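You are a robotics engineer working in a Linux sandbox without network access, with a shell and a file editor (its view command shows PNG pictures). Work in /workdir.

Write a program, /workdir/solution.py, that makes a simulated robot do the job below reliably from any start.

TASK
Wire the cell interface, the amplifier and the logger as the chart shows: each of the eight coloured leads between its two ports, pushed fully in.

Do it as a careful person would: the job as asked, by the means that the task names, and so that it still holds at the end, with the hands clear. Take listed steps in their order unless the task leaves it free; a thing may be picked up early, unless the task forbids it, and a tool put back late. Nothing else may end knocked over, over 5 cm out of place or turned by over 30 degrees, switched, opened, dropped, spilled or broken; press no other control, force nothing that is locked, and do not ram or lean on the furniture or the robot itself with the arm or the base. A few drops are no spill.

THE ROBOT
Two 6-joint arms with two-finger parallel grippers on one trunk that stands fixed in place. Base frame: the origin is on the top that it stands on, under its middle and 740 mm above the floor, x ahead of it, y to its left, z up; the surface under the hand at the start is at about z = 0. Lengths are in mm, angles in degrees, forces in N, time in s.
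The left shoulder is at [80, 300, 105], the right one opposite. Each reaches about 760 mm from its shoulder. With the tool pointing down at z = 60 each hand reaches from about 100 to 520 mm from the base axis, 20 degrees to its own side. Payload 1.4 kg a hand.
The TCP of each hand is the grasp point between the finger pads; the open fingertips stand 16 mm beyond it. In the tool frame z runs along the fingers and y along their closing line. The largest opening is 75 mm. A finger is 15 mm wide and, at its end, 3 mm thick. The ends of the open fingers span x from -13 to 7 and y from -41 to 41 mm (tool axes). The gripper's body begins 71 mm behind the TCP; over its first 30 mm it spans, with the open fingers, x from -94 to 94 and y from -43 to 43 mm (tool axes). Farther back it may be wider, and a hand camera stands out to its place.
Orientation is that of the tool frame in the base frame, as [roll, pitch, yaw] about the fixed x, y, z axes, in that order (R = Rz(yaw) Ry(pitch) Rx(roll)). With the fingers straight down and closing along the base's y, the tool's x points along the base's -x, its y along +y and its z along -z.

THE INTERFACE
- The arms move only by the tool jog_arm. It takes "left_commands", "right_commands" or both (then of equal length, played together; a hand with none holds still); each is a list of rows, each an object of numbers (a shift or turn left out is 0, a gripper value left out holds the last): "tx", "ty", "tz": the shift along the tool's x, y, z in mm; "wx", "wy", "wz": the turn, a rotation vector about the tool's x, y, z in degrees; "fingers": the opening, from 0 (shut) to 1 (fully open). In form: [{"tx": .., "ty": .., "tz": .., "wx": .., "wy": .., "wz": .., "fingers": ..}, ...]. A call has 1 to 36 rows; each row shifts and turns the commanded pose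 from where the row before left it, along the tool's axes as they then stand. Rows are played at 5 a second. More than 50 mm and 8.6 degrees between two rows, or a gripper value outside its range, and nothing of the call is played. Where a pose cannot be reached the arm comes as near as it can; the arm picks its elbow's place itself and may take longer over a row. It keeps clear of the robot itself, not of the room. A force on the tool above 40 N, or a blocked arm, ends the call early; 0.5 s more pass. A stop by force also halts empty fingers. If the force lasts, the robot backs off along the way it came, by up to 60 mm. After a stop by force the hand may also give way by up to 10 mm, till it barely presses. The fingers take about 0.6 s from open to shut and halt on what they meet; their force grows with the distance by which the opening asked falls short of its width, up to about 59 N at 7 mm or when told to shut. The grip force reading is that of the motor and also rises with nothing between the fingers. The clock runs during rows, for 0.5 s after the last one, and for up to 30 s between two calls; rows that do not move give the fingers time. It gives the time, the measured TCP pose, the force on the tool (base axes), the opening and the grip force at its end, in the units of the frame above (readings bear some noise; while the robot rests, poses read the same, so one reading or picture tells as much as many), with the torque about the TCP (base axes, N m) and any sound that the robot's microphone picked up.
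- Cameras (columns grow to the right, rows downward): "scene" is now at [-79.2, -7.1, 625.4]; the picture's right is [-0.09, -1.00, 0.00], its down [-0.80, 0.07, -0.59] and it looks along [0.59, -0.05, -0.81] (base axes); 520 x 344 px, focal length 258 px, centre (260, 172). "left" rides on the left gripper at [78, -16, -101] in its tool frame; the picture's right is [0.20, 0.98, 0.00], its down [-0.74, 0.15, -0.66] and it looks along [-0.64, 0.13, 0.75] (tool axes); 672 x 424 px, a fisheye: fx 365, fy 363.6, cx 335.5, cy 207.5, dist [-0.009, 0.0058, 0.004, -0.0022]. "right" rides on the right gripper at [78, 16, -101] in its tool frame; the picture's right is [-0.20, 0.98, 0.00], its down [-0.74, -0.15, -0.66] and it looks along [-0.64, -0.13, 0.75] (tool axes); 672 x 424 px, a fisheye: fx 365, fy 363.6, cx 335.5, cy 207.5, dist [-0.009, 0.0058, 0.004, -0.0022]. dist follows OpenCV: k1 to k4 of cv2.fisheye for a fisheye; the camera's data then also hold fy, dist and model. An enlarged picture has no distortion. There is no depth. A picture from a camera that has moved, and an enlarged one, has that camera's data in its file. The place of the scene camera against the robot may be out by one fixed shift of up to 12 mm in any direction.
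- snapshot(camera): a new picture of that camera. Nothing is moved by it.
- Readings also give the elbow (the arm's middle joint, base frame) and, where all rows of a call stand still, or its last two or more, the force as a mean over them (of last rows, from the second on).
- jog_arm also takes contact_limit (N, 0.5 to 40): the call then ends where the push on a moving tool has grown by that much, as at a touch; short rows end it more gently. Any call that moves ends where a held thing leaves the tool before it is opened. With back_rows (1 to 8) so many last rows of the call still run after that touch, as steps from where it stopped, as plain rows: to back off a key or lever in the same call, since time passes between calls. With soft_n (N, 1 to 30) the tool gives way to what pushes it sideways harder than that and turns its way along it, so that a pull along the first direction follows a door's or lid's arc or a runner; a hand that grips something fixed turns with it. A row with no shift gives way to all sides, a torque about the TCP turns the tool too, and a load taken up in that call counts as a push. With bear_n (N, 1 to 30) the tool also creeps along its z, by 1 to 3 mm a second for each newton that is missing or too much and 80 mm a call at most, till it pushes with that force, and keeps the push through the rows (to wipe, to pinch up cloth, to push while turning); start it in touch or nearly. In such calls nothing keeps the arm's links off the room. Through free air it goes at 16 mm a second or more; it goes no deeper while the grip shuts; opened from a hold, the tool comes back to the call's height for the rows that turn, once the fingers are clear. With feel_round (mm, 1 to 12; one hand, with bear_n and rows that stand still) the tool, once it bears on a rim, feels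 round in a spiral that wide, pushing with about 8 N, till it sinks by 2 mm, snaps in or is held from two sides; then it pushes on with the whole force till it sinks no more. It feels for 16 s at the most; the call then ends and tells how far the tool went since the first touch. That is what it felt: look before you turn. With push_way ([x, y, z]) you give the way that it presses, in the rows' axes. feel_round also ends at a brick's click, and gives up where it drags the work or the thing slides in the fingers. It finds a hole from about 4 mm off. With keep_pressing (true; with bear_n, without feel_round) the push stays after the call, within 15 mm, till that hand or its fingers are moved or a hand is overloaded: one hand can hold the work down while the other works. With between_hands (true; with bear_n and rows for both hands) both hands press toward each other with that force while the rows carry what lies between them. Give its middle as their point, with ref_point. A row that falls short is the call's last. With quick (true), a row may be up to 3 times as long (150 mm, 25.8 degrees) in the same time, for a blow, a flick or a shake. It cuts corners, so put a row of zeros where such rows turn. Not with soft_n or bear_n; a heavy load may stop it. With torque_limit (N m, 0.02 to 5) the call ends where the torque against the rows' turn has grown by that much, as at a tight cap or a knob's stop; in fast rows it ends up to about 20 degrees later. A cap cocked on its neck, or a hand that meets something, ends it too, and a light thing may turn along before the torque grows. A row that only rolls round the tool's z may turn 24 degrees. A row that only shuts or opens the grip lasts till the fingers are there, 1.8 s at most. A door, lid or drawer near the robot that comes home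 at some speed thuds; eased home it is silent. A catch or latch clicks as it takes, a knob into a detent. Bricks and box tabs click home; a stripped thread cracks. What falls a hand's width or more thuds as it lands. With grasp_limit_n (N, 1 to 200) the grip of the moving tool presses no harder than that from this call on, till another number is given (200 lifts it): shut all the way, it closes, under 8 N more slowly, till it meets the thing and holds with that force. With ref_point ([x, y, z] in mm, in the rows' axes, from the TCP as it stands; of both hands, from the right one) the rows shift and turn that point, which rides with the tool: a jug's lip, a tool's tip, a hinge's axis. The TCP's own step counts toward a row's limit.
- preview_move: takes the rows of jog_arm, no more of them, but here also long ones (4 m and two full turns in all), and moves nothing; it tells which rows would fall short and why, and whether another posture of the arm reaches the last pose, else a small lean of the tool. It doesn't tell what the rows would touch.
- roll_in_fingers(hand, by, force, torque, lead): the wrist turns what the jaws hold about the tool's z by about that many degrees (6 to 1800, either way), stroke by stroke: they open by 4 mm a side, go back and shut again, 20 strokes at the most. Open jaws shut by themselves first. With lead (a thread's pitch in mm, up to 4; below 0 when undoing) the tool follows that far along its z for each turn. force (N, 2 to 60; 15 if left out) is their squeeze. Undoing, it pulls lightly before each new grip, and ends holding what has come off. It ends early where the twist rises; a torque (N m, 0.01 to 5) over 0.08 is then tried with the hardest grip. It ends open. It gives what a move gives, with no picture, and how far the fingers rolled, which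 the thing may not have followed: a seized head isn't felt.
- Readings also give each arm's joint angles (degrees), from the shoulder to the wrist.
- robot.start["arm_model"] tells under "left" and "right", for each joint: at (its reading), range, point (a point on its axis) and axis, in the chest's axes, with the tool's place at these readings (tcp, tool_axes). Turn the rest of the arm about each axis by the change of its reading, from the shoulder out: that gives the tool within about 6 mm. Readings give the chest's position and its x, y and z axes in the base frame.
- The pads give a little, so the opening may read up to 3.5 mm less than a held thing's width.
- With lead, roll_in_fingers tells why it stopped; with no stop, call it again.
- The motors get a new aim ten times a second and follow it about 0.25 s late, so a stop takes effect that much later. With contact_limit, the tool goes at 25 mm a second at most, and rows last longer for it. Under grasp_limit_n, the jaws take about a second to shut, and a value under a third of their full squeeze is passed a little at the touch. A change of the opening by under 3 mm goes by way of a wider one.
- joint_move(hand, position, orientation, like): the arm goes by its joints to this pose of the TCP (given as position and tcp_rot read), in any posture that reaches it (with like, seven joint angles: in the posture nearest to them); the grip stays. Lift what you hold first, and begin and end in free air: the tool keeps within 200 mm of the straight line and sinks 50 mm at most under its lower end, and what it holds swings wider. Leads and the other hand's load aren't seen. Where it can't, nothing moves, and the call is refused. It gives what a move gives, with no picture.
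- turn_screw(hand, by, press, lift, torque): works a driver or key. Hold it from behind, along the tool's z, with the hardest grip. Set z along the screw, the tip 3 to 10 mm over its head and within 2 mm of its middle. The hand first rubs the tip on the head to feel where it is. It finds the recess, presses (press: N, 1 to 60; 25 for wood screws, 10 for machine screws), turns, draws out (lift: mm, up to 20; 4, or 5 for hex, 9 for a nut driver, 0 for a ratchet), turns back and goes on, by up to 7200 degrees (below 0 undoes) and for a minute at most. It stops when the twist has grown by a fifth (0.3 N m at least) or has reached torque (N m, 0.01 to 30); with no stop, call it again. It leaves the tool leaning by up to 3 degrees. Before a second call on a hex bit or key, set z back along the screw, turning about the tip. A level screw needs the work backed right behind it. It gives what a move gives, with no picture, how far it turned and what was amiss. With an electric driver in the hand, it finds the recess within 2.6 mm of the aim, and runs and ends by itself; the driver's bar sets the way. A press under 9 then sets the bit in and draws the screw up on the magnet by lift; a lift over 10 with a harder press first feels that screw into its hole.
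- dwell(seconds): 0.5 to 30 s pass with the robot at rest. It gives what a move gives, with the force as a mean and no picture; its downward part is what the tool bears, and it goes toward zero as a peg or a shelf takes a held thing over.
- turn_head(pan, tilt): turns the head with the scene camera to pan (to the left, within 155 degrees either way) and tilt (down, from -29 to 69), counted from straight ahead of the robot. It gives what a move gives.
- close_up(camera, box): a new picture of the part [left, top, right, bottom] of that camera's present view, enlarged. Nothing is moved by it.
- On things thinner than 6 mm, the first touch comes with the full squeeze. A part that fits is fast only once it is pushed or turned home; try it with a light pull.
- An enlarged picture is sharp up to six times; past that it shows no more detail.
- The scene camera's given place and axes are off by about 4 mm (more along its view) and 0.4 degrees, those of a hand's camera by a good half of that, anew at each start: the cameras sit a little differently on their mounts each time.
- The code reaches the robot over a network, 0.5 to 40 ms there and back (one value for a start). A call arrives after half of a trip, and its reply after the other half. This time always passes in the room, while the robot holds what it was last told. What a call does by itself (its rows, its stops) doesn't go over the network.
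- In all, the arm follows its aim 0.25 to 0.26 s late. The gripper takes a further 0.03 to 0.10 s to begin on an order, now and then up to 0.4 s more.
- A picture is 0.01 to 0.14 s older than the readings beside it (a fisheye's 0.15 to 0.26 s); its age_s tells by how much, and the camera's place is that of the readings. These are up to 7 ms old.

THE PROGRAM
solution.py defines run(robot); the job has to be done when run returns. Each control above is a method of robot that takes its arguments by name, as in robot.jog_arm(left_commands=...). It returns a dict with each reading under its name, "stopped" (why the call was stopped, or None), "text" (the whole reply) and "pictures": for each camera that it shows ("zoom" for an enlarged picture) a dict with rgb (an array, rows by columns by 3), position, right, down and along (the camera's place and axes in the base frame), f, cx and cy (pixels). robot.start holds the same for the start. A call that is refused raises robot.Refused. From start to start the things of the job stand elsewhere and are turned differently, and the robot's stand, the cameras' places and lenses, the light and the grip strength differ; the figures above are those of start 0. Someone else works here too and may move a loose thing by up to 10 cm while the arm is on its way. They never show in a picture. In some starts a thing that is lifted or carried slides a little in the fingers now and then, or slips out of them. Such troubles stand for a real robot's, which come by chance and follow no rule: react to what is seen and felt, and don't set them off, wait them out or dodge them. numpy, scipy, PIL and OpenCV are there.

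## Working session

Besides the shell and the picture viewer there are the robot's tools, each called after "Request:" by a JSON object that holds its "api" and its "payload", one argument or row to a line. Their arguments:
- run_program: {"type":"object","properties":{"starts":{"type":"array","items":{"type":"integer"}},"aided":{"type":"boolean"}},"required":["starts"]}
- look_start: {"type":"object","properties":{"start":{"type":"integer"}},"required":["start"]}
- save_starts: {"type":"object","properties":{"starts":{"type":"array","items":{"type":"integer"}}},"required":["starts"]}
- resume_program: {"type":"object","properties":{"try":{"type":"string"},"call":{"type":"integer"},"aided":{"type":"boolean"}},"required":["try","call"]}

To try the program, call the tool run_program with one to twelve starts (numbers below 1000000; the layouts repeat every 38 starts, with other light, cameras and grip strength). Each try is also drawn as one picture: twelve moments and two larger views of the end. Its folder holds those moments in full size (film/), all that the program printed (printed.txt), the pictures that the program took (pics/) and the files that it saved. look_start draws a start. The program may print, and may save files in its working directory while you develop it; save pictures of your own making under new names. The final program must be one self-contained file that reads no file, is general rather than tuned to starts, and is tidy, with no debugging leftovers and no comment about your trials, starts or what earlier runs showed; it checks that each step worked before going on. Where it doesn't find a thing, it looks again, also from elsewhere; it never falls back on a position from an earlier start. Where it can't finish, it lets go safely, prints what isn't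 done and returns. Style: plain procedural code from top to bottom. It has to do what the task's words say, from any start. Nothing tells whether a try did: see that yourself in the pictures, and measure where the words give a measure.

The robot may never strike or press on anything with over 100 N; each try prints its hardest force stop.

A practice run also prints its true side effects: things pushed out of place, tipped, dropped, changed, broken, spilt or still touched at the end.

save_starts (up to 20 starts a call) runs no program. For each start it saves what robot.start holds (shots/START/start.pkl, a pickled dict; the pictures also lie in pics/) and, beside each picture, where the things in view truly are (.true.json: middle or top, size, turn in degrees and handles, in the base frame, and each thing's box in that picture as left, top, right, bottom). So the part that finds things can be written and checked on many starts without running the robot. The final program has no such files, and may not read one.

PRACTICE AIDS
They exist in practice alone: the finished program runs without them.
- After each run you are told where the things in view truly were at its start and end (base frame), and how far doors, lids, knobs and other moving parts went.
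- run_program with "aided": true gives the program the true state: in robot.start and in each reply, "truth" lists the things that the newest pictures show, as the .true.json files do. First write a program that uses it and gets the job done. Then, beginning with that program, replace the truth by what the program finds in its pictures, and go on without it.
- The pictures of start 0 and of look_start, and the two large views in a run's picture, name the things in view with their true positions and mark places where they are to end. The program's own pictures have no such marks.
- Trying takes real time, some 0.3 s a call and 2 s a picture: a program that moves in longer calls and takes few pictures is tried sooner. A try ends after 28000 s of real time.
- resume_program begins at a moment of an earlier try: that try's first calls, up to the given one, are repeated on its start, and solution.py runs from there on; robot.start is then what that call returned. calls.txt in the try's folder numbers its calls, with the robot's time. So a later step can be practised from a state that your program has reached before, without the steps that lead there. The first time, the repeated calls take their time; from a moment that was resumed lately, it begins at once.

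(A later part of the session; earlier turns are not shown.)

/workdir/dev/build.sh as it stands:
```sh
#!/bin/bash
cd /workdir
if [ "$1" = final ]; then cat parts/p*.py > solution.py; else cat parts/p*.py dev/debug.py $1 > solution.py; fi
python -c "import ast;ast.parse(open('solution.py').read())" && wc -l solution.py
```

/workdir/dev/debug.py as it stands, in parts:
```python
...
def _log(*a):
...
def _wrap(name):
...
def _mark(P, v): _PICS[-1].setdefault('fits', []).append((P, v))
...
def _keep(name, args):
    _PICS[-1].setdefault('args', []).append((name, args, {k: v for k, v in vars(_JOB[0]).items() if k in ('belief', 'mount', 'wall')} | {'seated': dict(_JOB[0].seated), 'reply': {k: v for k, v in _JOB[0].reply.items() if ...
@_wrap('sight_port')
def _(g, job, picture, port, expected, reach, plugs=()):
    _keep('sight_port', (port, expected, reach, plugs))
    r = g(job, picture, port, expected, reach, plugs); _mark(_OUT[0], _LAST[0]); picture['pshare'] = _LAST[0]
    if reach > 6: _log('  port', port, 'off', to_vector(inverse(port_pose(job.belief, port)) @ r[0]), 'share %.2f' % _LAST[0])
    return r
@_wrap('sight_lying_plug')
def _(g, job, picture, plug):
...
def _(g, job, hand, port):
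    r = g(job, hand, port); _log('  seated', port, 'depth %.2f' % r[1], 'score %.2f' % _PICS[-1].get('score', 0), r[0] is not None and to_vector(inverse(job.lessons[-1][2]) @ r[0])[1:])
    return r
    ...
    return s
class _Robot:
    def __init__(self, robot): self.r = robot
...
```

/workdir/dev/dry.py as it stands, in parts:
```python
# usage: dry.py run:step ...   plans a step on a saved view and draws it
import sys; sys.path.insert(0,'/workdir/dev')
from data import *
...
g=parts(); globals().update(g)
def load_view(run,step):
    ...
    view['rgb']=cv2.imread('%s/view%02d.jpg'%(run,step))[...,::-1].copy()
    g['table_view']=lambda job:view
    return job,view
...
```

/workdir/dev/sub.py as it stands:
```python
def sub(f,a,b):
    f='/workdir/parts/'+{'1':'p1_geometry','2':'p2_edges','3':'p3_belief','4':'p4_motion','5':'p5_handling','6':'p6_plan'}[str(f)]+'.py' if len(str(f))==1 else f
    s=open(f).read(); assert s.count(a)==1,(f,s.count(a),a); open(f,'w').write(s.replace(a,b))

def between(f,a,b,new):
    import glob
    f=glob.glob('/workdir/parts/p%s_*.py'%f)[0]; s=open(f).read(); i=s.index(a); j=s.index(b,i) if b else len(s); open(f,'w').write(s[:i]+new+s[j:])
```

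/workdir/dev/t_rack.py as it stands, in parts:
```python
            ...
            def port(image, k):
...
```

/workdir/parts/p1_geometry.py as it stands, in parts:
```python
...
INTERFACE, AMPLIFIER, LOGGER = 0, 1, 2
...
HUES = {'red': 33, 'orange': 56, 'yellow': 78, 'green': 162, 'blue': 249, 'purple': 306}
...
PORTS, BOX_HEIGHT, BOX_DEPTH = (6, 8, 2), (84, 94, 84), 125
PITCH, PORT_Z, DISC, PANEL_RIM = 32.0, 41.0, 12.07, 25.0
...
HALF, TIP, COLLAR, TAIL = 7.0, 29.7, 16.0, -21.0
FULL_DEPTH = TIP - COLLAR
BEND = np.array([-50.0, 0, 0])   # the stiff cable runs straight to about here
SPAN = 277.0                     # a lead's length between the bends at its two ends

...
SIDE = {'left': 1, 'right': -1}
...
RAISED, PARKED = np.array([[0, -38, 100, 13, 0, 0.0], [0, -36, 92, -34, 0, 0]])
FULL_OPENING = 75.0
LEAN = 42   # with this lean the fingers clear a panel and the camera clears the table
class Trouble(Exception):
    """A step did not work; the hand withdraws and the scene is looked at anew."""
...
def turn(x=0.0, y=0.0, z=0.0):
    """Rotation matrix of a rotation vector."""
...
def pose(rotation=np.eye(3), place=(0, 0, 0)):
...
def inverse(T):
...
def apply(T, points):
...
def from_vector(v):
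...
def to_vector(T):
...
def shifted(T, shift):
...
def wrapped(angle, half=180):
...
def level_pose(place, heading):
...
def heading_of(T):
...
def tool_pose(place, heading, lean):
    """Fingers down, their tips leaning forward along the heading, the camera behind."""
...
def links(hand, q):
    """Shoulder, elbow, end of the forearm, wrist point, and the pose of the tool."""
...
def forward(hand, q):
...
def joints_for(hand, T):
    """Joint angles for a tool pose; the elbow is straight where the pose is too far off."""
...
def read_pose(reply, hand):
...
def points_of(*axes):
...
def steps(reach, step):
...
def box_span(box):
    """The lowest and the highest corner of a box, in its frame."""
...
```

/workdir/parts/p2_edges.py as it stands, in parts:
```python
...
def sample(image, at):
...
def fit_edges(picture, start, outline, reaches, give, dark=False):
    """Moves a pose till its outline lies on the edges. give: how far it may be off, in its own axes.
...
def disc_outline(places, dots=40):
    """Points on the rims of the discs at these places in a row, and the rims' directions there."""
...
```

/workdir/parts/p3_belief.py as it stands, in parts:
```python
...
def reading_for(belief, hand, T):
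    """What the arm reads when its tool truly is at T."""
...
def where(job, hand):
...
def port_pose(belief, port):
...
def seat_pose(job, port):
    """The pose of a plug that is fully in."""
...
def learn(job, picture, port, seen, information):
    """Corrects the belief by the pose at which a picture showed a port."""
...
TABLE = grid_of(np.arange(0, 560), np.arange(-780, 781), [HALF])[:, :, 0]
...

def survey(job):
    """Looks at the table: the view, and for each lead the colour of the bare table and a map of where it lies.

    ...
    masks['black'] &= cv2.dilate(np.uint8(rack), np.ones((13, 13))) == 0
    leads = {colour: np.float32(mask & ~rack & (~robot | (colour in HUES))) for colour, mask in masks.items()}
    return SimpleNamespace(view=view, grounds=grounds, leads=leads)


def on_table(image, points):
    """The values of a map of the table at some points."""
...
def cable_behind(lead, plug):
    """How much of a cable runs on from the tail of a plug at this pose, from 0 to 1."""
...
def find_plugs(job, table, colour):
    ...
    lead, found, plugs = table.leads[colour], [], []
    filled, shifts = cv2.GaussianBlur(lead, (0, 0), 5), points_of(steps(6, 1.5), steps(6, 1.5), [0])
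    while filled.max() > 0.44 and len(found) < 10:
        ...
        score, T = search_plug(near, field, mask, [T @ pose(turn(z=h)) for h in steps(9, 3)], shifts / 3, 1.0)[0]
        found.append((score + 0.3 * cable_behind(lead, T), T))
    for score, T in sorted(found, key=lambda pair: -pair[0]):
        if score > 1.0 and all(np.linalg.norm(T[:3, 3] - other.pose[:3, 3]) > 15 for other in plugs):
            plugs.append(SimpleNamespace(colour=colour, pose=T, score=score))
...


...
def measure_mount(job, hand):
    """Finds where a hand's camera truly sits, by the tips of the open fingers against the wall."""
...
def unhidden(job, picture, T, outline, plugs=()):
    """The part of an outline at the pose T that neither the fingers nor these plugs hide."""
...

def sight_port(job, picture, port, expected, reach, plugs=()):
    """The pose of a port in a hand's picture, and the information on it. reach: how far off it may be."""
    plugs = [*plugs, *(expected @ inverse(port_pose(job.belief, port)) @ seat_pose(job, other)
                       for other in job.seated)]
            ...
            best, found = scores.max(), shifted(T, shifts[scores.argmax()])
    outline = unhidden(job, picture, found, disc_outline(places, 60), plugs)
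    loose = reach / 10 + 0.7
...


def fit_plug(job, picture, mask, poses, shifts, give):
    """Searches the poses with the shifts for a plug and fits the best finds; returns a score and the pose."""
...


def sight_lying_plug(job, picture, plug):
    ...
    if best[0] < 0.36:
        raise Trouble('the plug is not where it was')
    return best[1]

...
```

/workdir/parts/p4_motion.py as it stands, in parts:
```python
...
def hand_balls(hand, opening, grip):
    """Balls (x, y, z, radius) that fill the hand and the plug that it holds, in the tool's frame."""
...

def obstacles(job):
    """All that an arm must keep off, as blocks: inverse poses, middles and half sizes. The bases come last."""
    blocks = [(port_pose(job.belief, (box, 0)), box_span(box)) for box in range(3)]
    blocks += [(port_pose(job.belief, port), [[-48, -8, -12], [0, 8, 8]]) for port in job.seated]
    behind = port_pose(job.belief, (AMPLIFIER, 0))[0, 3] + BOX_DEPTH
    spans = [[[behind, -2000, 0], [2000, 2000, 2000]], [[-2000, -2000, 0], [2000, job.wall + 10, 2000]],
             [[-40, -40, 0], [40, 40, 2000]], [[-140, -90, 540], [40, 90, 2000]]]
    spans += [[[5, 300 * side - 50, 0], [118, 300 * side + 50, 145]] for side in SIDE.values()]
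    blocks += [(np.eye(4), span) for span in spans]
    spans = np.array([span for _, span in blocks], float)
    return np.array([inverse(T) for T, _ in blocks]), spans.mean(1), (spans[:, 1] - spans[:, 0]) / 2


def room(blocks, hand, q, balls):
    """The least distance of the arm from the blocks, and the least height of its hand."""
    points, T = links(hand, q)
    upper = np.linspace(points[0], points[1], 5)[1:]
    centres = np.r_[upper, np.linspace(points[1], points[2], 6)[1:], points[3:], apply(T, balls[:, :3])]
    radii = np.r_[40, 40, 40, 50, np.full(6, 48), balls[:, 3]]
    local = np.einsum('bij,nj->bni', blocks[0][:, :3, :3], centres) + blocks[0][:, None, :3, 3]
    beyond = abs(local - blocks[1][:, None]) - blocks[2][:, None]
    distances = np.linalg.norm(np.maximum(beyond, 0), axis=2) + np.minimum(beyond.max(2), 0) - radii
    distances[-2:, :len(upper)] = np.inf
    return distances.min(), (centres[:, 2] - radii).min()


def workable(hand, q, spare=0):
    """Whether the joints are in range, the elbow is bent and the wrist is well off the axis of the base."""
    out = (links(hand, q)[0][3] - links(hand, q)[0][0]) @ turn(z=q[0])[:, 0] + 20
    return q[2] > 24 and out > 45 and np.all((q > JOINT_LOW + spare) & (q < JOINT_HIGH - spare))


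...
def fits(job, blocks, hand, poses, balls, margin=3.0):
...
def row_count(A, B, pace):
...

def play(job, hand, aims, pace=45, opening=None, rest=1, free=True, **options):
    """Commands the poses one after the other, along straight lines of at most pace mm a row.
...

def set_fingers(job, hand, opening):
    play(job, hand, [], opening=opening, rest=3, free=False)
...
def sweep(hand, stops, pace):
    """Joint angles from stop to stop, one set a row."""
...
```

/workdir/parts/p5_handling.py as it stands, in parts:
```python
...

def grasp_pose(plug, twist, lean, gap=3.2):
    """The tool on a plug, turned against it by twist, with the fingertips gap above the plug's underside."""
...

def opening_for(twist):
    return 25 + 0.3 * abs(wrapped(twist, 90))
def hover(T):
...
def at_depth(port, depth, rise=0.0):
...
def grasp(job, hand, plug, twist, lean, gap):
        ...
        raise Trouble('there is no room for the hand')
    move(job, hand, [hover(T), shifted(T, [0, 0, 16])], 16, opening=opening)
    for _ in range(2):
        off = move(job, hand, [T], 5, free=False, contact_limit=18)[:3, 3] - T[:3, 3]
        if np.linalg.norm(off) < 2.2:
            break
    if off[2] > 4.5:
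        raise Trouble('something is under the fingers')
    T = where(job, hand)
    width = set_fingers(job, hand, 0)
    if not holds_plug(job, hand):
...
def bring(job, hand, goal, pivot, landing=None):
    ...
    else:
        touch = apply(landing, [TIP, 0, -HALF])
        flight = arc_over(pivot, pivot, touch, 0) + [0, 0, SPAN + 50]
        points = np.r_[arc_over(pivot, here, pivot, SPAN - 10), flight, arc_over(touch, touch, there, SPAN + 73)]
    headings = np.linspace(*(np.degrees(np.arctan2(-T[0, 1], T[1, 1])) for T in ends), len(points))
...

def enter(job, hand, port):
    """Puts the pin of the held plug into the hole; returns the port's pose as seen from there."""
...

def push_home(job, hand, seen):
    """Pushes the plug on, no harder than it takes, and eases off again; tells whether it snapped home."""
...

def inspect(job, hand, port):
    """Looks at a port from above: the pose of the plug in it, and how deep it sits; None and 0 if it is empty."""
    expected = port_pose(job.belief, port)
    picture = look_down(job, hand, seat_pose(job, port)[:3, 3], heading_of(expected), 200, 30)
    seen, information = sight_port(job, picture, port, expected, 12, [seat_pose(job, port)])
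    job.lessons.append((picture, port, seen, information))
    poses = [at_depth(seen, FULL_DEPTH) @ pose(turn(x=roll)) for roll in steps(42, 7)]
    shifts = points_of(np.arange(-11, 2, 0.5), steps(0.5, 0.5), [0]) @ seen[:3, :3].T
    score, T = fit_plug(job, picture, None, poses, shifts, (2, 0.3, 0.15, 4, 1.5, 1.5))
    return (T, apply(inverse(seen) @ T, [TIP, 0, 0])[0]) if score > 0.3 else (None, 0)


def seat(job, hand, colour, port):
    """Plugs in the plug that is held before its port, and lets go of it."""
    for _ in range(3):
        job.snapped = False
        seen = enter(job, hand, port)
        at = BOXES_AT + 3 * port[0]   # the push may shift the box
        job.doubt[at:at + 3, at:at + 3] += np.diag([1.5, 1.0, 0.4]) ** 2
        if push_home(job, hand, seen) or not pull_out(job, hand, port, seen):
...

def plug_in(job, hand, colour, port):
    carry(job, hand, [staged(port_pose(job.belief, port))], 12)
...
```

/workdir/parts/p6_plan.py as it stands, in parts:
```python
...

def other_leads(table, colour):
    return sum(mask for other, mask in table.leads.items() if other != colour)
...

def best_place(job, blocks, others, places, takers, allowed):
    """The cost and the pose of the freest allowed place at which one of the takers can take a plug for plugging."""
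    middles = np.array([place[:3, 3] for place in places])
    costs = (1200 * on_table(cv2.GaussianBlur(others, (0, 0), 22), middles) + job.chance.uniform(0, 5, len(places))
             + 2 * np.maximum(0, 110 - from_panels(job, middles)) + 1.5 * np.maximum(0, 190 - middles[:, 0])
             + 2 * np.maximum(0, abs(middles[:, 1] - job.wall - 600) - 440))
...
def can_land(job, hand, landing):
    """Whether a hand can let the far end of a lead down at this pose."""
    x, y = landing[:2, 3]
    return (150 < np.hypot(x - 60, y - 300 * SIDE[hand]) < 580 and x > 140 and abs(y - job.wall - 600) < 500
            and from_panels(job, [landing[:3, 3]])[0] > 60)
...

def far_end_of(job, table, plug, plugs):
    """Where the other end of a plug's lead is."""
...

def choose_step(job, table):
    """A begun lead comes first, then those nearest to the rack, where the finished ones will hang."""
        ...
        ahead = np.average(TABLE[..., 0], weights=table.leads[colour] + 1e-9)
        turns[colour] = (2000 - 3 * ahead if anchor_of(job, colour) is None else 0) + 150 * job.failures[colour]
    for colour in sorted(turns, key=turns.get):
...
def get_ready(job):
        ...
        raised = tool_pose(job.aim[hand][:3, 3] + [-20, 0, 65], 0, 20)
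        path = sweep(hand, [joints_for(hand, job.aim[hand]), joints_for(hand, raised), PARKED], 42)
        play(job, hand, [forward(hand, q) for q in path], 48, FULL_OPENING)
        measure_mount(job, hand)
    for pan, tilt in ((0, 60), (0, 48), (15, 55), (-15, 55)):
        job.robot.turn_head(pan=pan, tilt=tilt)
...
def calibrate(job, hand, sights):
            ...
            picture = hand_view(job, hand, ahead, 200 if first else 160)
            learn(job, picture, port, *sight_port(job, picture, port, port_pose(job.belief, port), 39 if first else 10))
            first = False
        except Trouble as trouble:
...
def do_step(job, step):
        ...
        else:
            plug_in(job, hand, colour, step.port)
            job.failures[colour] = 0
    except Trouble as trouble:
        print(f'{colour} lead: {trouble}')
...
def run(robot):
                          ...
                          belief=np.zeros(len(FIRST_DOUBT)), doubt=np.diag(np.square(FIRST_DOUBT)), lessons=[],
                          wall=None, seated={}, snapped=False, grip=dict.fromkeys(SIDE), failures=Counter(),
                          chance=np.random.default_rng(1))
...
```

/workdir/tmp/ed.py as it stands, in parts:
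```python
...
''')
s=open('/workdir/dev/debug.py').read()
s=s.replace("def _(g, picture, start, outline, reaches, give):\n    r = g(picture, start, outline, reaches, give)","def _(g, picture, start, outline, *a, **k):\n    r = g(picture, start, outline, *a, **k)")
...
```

```bash
cd /workdir; grep -h 'seated (' runs/018*/log.txt | awk '{print $(7), $(9)}' | sort -k2 -n | head -8 | tr '\n' ';'; cat > tmp/edit.py <<'E'
import sys; sys.path.insert(0,'/workdir/dev')
from sub import *
sub(3,"""    leads = {colour: np.float32(mask & ~rack & (~robot | (colour in HUES))) for colour, mask in masks.items()}
    return SimpleNamespace(view=view, grounds=grounds, leads=leads)
""","""    masks = {colour: mask & ~rack & (~robot | (colour in HUES)) for colour, mask in masks.items()}
    leads = {colour: without_specks(masks[colour], 35) for colour in HUES}
    for colour in ('white', 'black'):   # the pins and the shadows of the other leads do not count
        leads[colour] = without_specks(masks[colour] & (cv2.dilate(sum(leads.values()), np.ones((11, 11))) == 0), 110)
    return SimpleNamespace(view=view, grounds=grounds, masks=masks, leads=leads)
""")
sub(3,"def survey(",'''def without_specks(mask, least):
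    _, labels, sizes, _ = cv2.connectedComponentsWithStats(np.uint8(mask))
    return np.float32(mask & (sizes[labels, cv2.CC_STAT_AREA] >= least))


def survey(''')
sub(3,"cv2.GaussianBlur(lead, (0, 0), 5), points_of","cv2.GaussianBlur(np.float32(table.masks[colour]), (0, 0), 5), points_of")
sub(3,"""        found.append((score + 0.3 * cable_behind(lead, T), T))
""","""        misses = sum(name == colour and np.linalg.norm(place - T[:3, 3]) < 12 for name, place in job.missed)
        found.append((score + 0.3 * cable_behind(lead, T) - 0.2 * misses, T))
""")
sub(3,"if score > 1.0 and all(np.linalg.norm(T[:3, 3] - other.pose[:3, 3]) > 15","if score > 1.3 and all(np.linalg.norm(T[:3, 3] - other.pose[:3, 3]) > 28")
sub(3,"plugs#[","plugs[")
sub(3,"""        raise Trouble('the plug is not where it was')""","""        job.missed.append((plug.colour, plug.pose[:3, 3]))
        raise Trouble('the plug is not where it was')""")
between(3,"    outline = unhidden(job, picture, found, disc_outline(places, 60), plugs)","def fit_plug(",'''    give, fitted = [5] * 3 + [reach / 10 + 0.7] * 3, []
    for slip in (0, -PITCH, PITCH) if reach > 15 else (0,):   # the row also matches one place off
        T = found @ pose(place=[0, slip, 0])
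        outline = unhidden(job, picture, T, disc_outline(places, 60), plugs)
        if len(outline[0]) > 12:
            fitted.append(fit_edges(picture, T, outline, (6, 4, 3, 2, 2), give, dark=True))
    fitted.sort(key=lambda fit: 0.002 * abs(apply(inverse(expected), fit[0][:3, 3])[1]) - fit[2])
    if not fitted or fitted[0][2] < least:
        raise Trouble('the panel is not seen well')
    return fitted[0]


''')
sub(3,"""def sight_port(job, picture, port, expected, reach, plugs=()):
    \"\"\"The pose of a port in a hand's picture, and the information on it. reach: how far off it may be.\"\"\"
""","""def sight_port(job, picture, port, expected, reach, plugs=(), least=0.4):
    \"\"\"The pose of a port in a hand's picture, the information on it, and the share of the discs' rims found.

    reach: how far off it may be.
    \"\"\"
""")

# ---- motion
between(4,"def obstacles(","def workable(",'''def obstacles(job):
    """All that an arm must keep off, as blocks: inverse poses, middles and half sizes.

    The last four are the parked left and right arm, and their bases.
    """
    blocks = [(port_pose(job.belief, (box, 0)), box_span(box)) for box in range(3)]
    blocks += [(port_pose(job.belief, port), [[-48, -8, -12], [0, 8, 8]]) for port in job.seated]
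    behind = port_pose(job.belief, (AMPLIFIER, 0))[0, 3] + BOX_DEPTH
    spans = [[[behind, -2000, 0], [2000, 2000, 2000]], [[-2000, -2000, 0], [2000, job.wall + 10, 2000]],
             [[-40, -40, 0], [40, 40, 2000]], [[-140, -90, 540], [40, 90, 2000]]]
    spans += [[[-130, 300 * side - 90, 420], [200, 300 * side + 90, 800]] for side in SIDE.values()]
    spans += [[[5, 300 * side - 50, 0], [118, 300 * side + 50, 145]] for side in SIDE.values()]
    blocks += [(np.eye(4), span) for span in spans]
    spans = np.array([span for _, span in blocks], float)
    return np.array([inverse(T) for T, _ in blocks]), spans.mean(1), (spans[:, 1] - spans[:, 0]) / 2


def room(blocks, hand, q, balls):
    """The least distance of the arm from the blocks, and the least height of its hand."""
    points, T = links(hand, q)
    upper = np.linspace(points[0], points[1], 5)[1:]
    centres = np.r_[upper, np.linspace(points[1], points[2], 6)[1:], points[3:], apply(T, balls[:, :3])]
    radii = np.r_[40, 40, 40, 50, np.full(6, 48), balls[:, 3]]
    local = np.einsum('bij,nj->bni', blocks[0][:, :3, :3], centres) + blocks[0][:, None, :3, 3]
    beyond = abs(local - blocks[1][:, None]) - blocks[2][:, None]
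    distances = np.linalg.norm(np.maximum(beyond, 0), axis=2) + np.minimum(beyond.max(2), 0) - radii
    distances[-2:, :len(upper)] = distances[-4 if hand == 'left' else -3] = np.inf
    return distances.min(), (centres[:, 2] - radii).min()


''')
between(4,"def play(","def set_fingers(",'''def trailing(job, hand):
    return np.linalg.norm(read_pose(job.reply, hand)[:3, 3] - job.aim[hand][:3, 3])


def settle(job, hand, aim):
    """Commands a pose close by, exactly and whatever was commanded before."""
    angles = Rotation.from_matrix(aim[:3, :3]).as_euler('xyz', degrees=True)
    try:
        job.reply = job.robot.joint_move(hand=hand, position=aim[:3, 3].tolist(), orientation=angles.tolist(),
                                         like=list(job.reply[hand + '_joint angles']))
    except job.robot.Refused as refusal:
        raise Trouble(f'the {hand} arm cannot get there: {refusal}')
    job.aim[hand] = read_pose(job.reply, hand) if job.reply['stopped'] else aim
    if job.reply['stopped'] or trailing(job, hand) > 10:
        raise Trouble(f'the {hand} arm is held back')


def play(job, hand, aims, pace=45, opening=None, rest=1, free=True, **options):
    """Commands the poses one after the other, along straight lines of at most pace mm a row.

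    free: nothing holds the tool, so that it has to arrive.
    """
    poses = [job.aim[hand]]
    for aim in aims:
        last = poses[-1]
        count, step = int(row_count(last, aim, pace)) + 1, to_vector(inverse(last) @ aim)
        poses += [last @ from_vector(step * k / count) for k in range(1, count + 1)]
    poses += poses[-1:] * rest
    rows = [dict(zip(('tx', 'ty', 'tz', 'wx', 'wy', 'wz'), to_vector(inverse(A) @ B).tolist()))
            for A, B in zip(poses, poses[1:])]
    if opening is not None:
        rows[0]['fingers'] = opening / FULL_OPENING
    for first in range(0, len(rows), 36):
        job.reply = job.robot.jog_arm(**{hand + '_commands': rows[first:first + 36]}, **options)
        job.snapped |= 'snap' in str(job.reply.get('heard'))
        job.aim[hand] = read_pose(job.reply, hand) if job.reply['stopped'] else poses[:first + 37][-1]
        if job.reply['stopped'] and options:
            return
        if job.reply['stopped']:
            raise Trouble(f"the {hand} arm was stopped: {job.reply['stopped']}")
        if 'out of reach' in job.reply['text'] and trailing(job, hand) > 25:
            settle(job, hand, read_pose(job.reply, hand))
            raise Trouble(f'the {hand} arm fell short')
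        if free and trailing(job, hand) > 6:
            settle(job, hand, job.aim[hand])


def move(job, hand, goals, pace=10, **options):
    """A short move along straight lines through true poses."""
    play(job, hand, [reading_for(job.belief, hand, T) for T in goals], pace, **options)
    return where(job, hand)


def move_exactly(job, hand, T):
    settle(job, hand, reading_for(job.belief, hand, T))


''')

# ---- handling
between(5,"def grasp_pose(","def opening_for(",'''def dip_of(plug):
    """How far a plug's pin points downward."""
    return -np.degrees(np.arcsin(plug[2, 0]))


def grasp_pose(plug, twist, lean, gap=3.2):
    """The tool on a plug, turned against it by twist, with the fingertips gap above the plug's underside."""
    heading = heading_of(plug) + twist
    T = tool_pose(plug[:3, 3], heading, lean - np.clip(dip_of(plug) * np.cos(np.radians(twist)), -3, 25))
    corner = turn(z=heading) @ [0.2 * (lean - LEAN) - 1, 0, gap - HALF]
    return shifted(T, corner - T[:3, :3] @ [7, 0, 16])


def grip_after(plug, twist, T):
    """The pose of a plug in the tool's frame, once the fingers at T have shut on it and squared it."""
    return inverse(T) @ pose(turn(z=heading_of(plug) + wrapped(twist, 90)) @ turn(y=dip_of(plug)), plug[:3, 3])


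''')
sub(5,"""    move(job, hand, [hover(T), shifted(T, [0, 0, 16])], 16, opening=opening)
    for _ in range(2):
        off = move(job, hand, [T], 5, free=False, contact_limit=18)[:3, 3] - T[:3, 3]
        if np.linalg.norm(off) < 2.2:
            break
    if off[2] > 4.5:
        raise Trouble('something is under the fingers')
    T = where(job, hand)
""","""    move(job, hand, [hover(T), shifted(T, [0, 0, 22])], 16, opening=opening, rest=0)
    move_exactly(job, hand, shifted(T, [0, 0, 13]))
    for _ in range(2):
        if move(job, hand, [T], 5, free=False, contact_limit=18)[2, 3] < T[2, 3] + 2.2:
            break
    if where(job, hand)[2, 3] > T[2, 3] + 4.5:
        raise Trouble('something is under the fingers')
    T = where(job, hand)
""")
sub(5,"touch = apply(landing, [TIP, 0, -HALF])","touch = apply(landing, [60, 0, -HALF])   # the plug tips over and is drawn back from where it touches down")
sub(5,"arc_over(pivot, here, pivot, SPAN - 10)","arc_over(pivot, here, pivot, SPAN + 10)")
between(5,"def enter(","def push_home(",'''def line_up(job, hand, port, seen):
    """Sets the pin right before the hole; returns the port's pose as seen from there."""
    for tolerance in (0.9, 1.2, 1.6, 2.2):
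        move_exactly(job, hand, at_depth(seen, -4) @ inverse(job.grip[hand]))
        seen, tip = sight_both(job, hand, port, seen, 5)
        if np.hypot(*tip[1:]) < tolerance:
            return seen
    raise Trouble('the pin cannot be lined up')


def enter(job, hand, port):
    """Puts the pin of the held plug into the hole; returns the port's pose as seen from there."""
    seen, tip = sight_both(job, hand, port, port_pose(job.belief, port), 9)
    if not fits(job, obstacles(job), hand, [at_depth(seen, FULL_DEPTH) @ inverse(job.grip[hand])],
                hand_balls(hand, 14, None), -2.0):
        raise Trouble('the plug sits badly in the fingers')
    for attempt in range(5):
        if job.snapped or tip[0] > 3.5 and np.hypot(*tip[1:]) < 3 or attempt and not pull_out(job, hand, port, seen):
            return seen @ pose(place=[0, tip[1], tip[2]])
        if attempt == 4:
            raise Trouble('the pin does not find the hole')
        seen = line_up(job, hand, port, seen)
        if attempt % 2:
            way = (inverse(where(job, hand)) @ seen)[:3, 0]
            play(job, hand, [], rest=2, free=False, bear_n=8, feel_round=4, push_way=way.tolist())
            settle(job, hand, read_pose(job.reply, hand))
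        else:
            press(job, hand, seen, 8, 3, 4)
        seen, tip = sight_both(job, hand, port, seen, 6)


''')
between(5,"def inspect(","def seat(",'''def inspect(job, hand, port):
    """Looks at a port from above: the pose of the plug in it, and how deep it sits; None and 0 if it is empty."""
    expected, best = port_pose(job.belief, port), (0.3, None, 0)
    for swing in (0, 25 * SIDE[hand], -25 * SIDE[hand]):
        picture = look_down(job, hand, seat_pose(job, port)[:3, 3], heading_of(expected) + swing, 200, 30)
        seen, information, share = sight_port(job, picture, port, expected, 12, [seat_pose(job, port)])
        if share > 0.7:
            job.lessons.append((picture, port, seen, information))
        poses = [at_depth(seen, FULL_DEPTH) @ pose(turn(x=roll)) for roll in steps(42, 7)]
        shifts = points_of(np.arange(-11, 2, 0.5), steps(0.5, 0.5), [0]) @ seen[:3, :3].T
        score, T = fit_plug(job, picture, None, poses, shifts, (2, 0.3, 0.15, 4, 1.5, 1.5))
        depth = apply(inverse(seen) @ T, [TIP, 0, 0])[0]
        if score > 0.3 and depth > HOME_DEPTH:
            return T, depth
        best = max(best, (score, T, depth), key=lambda find: find[0])
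    return best[1:]


''')
sub(1,"FULL_DEPTH = TIP - COLLAR\n","FULL_DEPTH = TIP - COLLAR\nHOME_DEPTH = 12.2                # a pin that is deeper than this has passed the port's catch\n")
between(5,"def plug_in(",None,'''def make_sure(job, hand, port):
    """Looks whether a plug is fully in, and takes hold of it and pushes again if it is not."""
    for _ in range(3):
        plug, depth = inspect(job, hand, port)
        if depth > HOME_DEPTH:
            return job.checked.add(port)
        colour = job.seated.pop(port)
        if plug is None:
            raise Trouble('the plug is not in its port')
        try:
            grasp(job, hand, plug, 0, LEAN, 3.2)
        finally:
            if job.grip[hand] is None:
                job.seated[port] = colour
        seat(job, hand, colour, port)
    raise Trouble('the plug does not stay fully in')
''')

# ---- planning
between(6,"def other_leads(","def best_place(",'''def other_leads(job, table, colour):
    """A map of what is in the way. Leads that hang from a port count far more: one that is caught drags its box."""
    others = {name: lead for name, lead in table.leads.items() if name != colour}
    hanging = sum(lead * (name in job.seated.values()) for name, lead in others.items())
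    eye, spots = table.view['pose'][:3, 3], TABLE - TABLE[0, 0]
    beneath = [sample(hanging, (spots + (TABLE - eye) * (z - HALF) / (eye[2] - z))[..., 1::-1]) for z in range(3, 44, 5)]
    return sum(others.values()) + 4 * np.max(beneath, 0)


def best_grasp(job, blocks, others, hand, plug, grasps):
    """The cost, twist and lean of the grasp that least meets other leads; None if the hand has no room."""
    fingers, pin = points_of(steps(12, 2), steps(18, 3), [0]), apply(plug, points_of(np.arange(14, 33, 2), steps(3, 3), [0]))
    costs = [(700 * on_table(others, np.r_[pin, apply(plug @ pose(turn(z=twist)), fingers)]).mean()
              + 2 * abs(wrapped(twist, 90)) + 0.3 * (LEAN - lean) + 0.1 * abs(twist), twist, lean) for twist, lean in grasps]
    return next((grasp for grasp in sorted(costs) if can_grasp(job, blocks, hand, plug, *grasp[1:])), None)


def places_round(pivot):
    """The poses in which the far plug of a lead lies at ease, when the lead comes from a port at the pivot."""
    return [level_pose([*pivot[:2], HALF], side * way) @ pose(turn(z=-35 * side), [distance, 0, 0])
            for side, way, distance in points_of([1, -1], np.arange(84, 141, 7), [225, 255, 285])]


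''')
sub(6,"costs = (1200 * on_table(","costs = (600 * on_table(")
sub(6,"2 * np.maximum(0, 110 - from_panels(job, middles))","3 * np.maximum(0, 110 - from_panels(job, middles))")
sub(6,"    x, y = landing[:2, 3]\n","    x, y, _ = apply(landing, [60, 0, 0])\n")
sub(6,"abs(y - job.wall - 600) < 500","abs(y - job.wall - 600) < 540")
between(6,"def far_end_of(","def choose_step(",'''def far_end_of(job, table, plug):
    """About where the bend at the other end of a plug's lead is."""
    if anchor_of(job, plug.colour) is not None:
        return anchor_of(job, plug.colour)
    ways = np.r_[TABLE[table.leads[plug.colour] > 0], [apply(plug.pose, BEND)]] - plug.pose[:3, 3]
    distances = np.linalg.norm(ways, axis=1)
    return plug.pose[:3, 3] + 0.88 * ways[np.argmax(distances * (distances < SPAN + 110))]


''')
sub(6,"far_end_of(job, table, plug, plugs)","far_end_of(job, table, plug)")
sub(6,"other_leads(table, colour)","other_leads(job, table, colour)")
sub(6,"(2000 - 3 * ahead if","(4000 - 5 * ahead if")
sub(6,"""        path = sweep(hand, [joints_for(hand, job.aim[hand]), joints_for(hand, raised), PARKED], 42)
        play(job, hand, [forward(hand, q) for q in path], 48, FULL_OPENING)
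        measure_mount(job, hand)
""","""        path = sweep(hand, [joints_for(hand, job.aim[hand]), joints_for(hand, raised), RAISED], 42)
        play(job, hand, [forward(hand, q) for q in path], 48, FULL_OPENING)
        measure_mount(job, hand)
        play(job, hand, [forward(hand, q) for q in sweep(hand, [RAISED, PARKED], 42)], 48)
""")
sub(6,"""            learn(job, picture, port, *sight_port(job, picture, port, port_pose(job.belief, port), 39 if first else 10))
""","""            seen = sight_port(job, picture, port, port_pose(job.belief, port), 39 if first else 10, least=0.7)
            learn(job, picture, port, *seen[:2])
""")
sub(6,"""            plug_in(job, hand, colour, step.port)
            job.failures[colour] = 0
""","""            carry(job, hand, [step.goal], 12)
            seat(job, hand, colour, step.port)
            make_sure(job, hand, step.port)
            job.failures[colour] = 0
""")
sub(6,"seated={}, snapped=False,","seated={}, checked=set(), missed=[], snapped=False,")
f='/workdir/dev/debug.py'
between_f=lambda a,b,new:(lambda s:open(f,'w').write(s[:s.index(a)]+new+s[s.index(b,s.index(a)):]))(open(f).read())
between_f("@_wrap('sight_port')","@_wrap('sight_lying_plug')","""@_wrap('sight_port')
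def _(g, job, picture, port, expected, reach, plugs=(), least=0.4):
    _keep('sight_port', (port, expected, reach, plugs))
    r = g(job, picture, port, expected, reach, plugs, least); _mark(apply(r[0], disc_outline(np.arange(PORTS[port[0]]) - port[1])[0]), r[2]); _LAST[0] = picture['pshare'] = r[2]
    if reach > 6: _log('  port', port, 'off', to_vector(inverse(port_pose(job.belief, port)) @ r[0]), 'share %.2f' % r[2])
    return r
""")
sub(f,", r[0] is not None and to_vector(inverse(job.lessons[-1][2]) @ r[0])[1:])",")")
sub(f,"class _Robot:","""@_wrap('settle')
def _(g, job, hand, aim):
    before = trailing(job, hand); by = sys._getframe(1).f_code.co_name
    g(job, hand, aim)
    if by == 'play' or trailing(job, hand) > 1.5: _log('  settle', by, '%.1f -> %.1f' % (before, trailing(job, hand)))
class _Robot:""")
sub('/workdir/dev/dry.py',"    g['table_view']","    job.missed=[]\n    g['table_view']")
E
python tmp/edit.py && dev/build.sh && python dev/dry.py 018_start15:4 018_start15:14 018_start36:16 018_start12:6 018_start12:12 018_start10:12 018_start0:2 018_start6:4
```

```text
12.78 0.57;13.64 0.58;12.95 0.60;13.35 0.60;13.45 0.60;13.48 0.60;13.48 0.60;13.72 0.60;1575 solution.py
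018_start15:4 blue [ 321. -157.] 96 right (0, 42) cost 2270 (1, 5) (array([194., -80.]), 98) cpu 0.8 4.4
   rows 87 cpu 0.4 z 74 109 206 265 291 354 418 417 419 416 417 400 348 334 299 235 204 93
018_start15:14 white [289. 294.] 87 left (0, 22) cost 2792 None (array([270., -77.]), -90) cpu 0.7 1.3
   rows 78 cpu 0.2 z 83 152 220 272 293 376 417 417 384 346 323 273 206 114 82 73
018_start36:16 white [280. 600.] 87 left (0, 42) cost 2533 (2, 0) (array([190., 124.]), 91) cpu 0.7 2.0
   rows 63 cpu 0.3 z 84 172 247 286 314 417 417 417 350 332 287 212 113
018_start12:6 green [ 308. -436.] -72 right (0, 42) cost 2718 (1, 2) (array([ 256., -227.]), -70) cpu 0.7 2.9
   rows 71 cpu 0.3 z 86 174 236 263 286 294 378 417 416 367 339 306 253 170 71
018_start12:12 white [266. 472.] 87 left (0, 42) cost 2813 (1, 6) (array([197., 102.]), 91) cpu 0.7 1.8
   rows 75 cpu 0.4 z 93 187 253 290 354 419 421 413 417 417 401 347 318 262 163
018_start10:12 white [240. 264.] 87 right (0, 42) cost 2881 (1, 6) (array([ 228., -547.]), -70) cpu 0.7 1.8
   rows 80 cpu 0.3 z 93 190 259 290 354 417 418 417 417 417 418 350 335 296 240 152
018_start0:2 red [325.  24.] -93 left (0, 42) cost 2353 (0, 0) (array([247.,  16.]), -70) cpu 0.7 4.0
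   rows 72 cpu 0.3 z 81 168 246 286 314 417 416 415 417 417 349 327 286 202 93
018_start6:4 red [378. 299.] 90 left (0, 4) cost 2358 None (array([230., 227.]), 90) cpu 0.7 4.2
   rows 86 cpu 0.4 z 70 75 113 207 265 293 370 423 418 417 405 350 338 306 250 170 91 71
```

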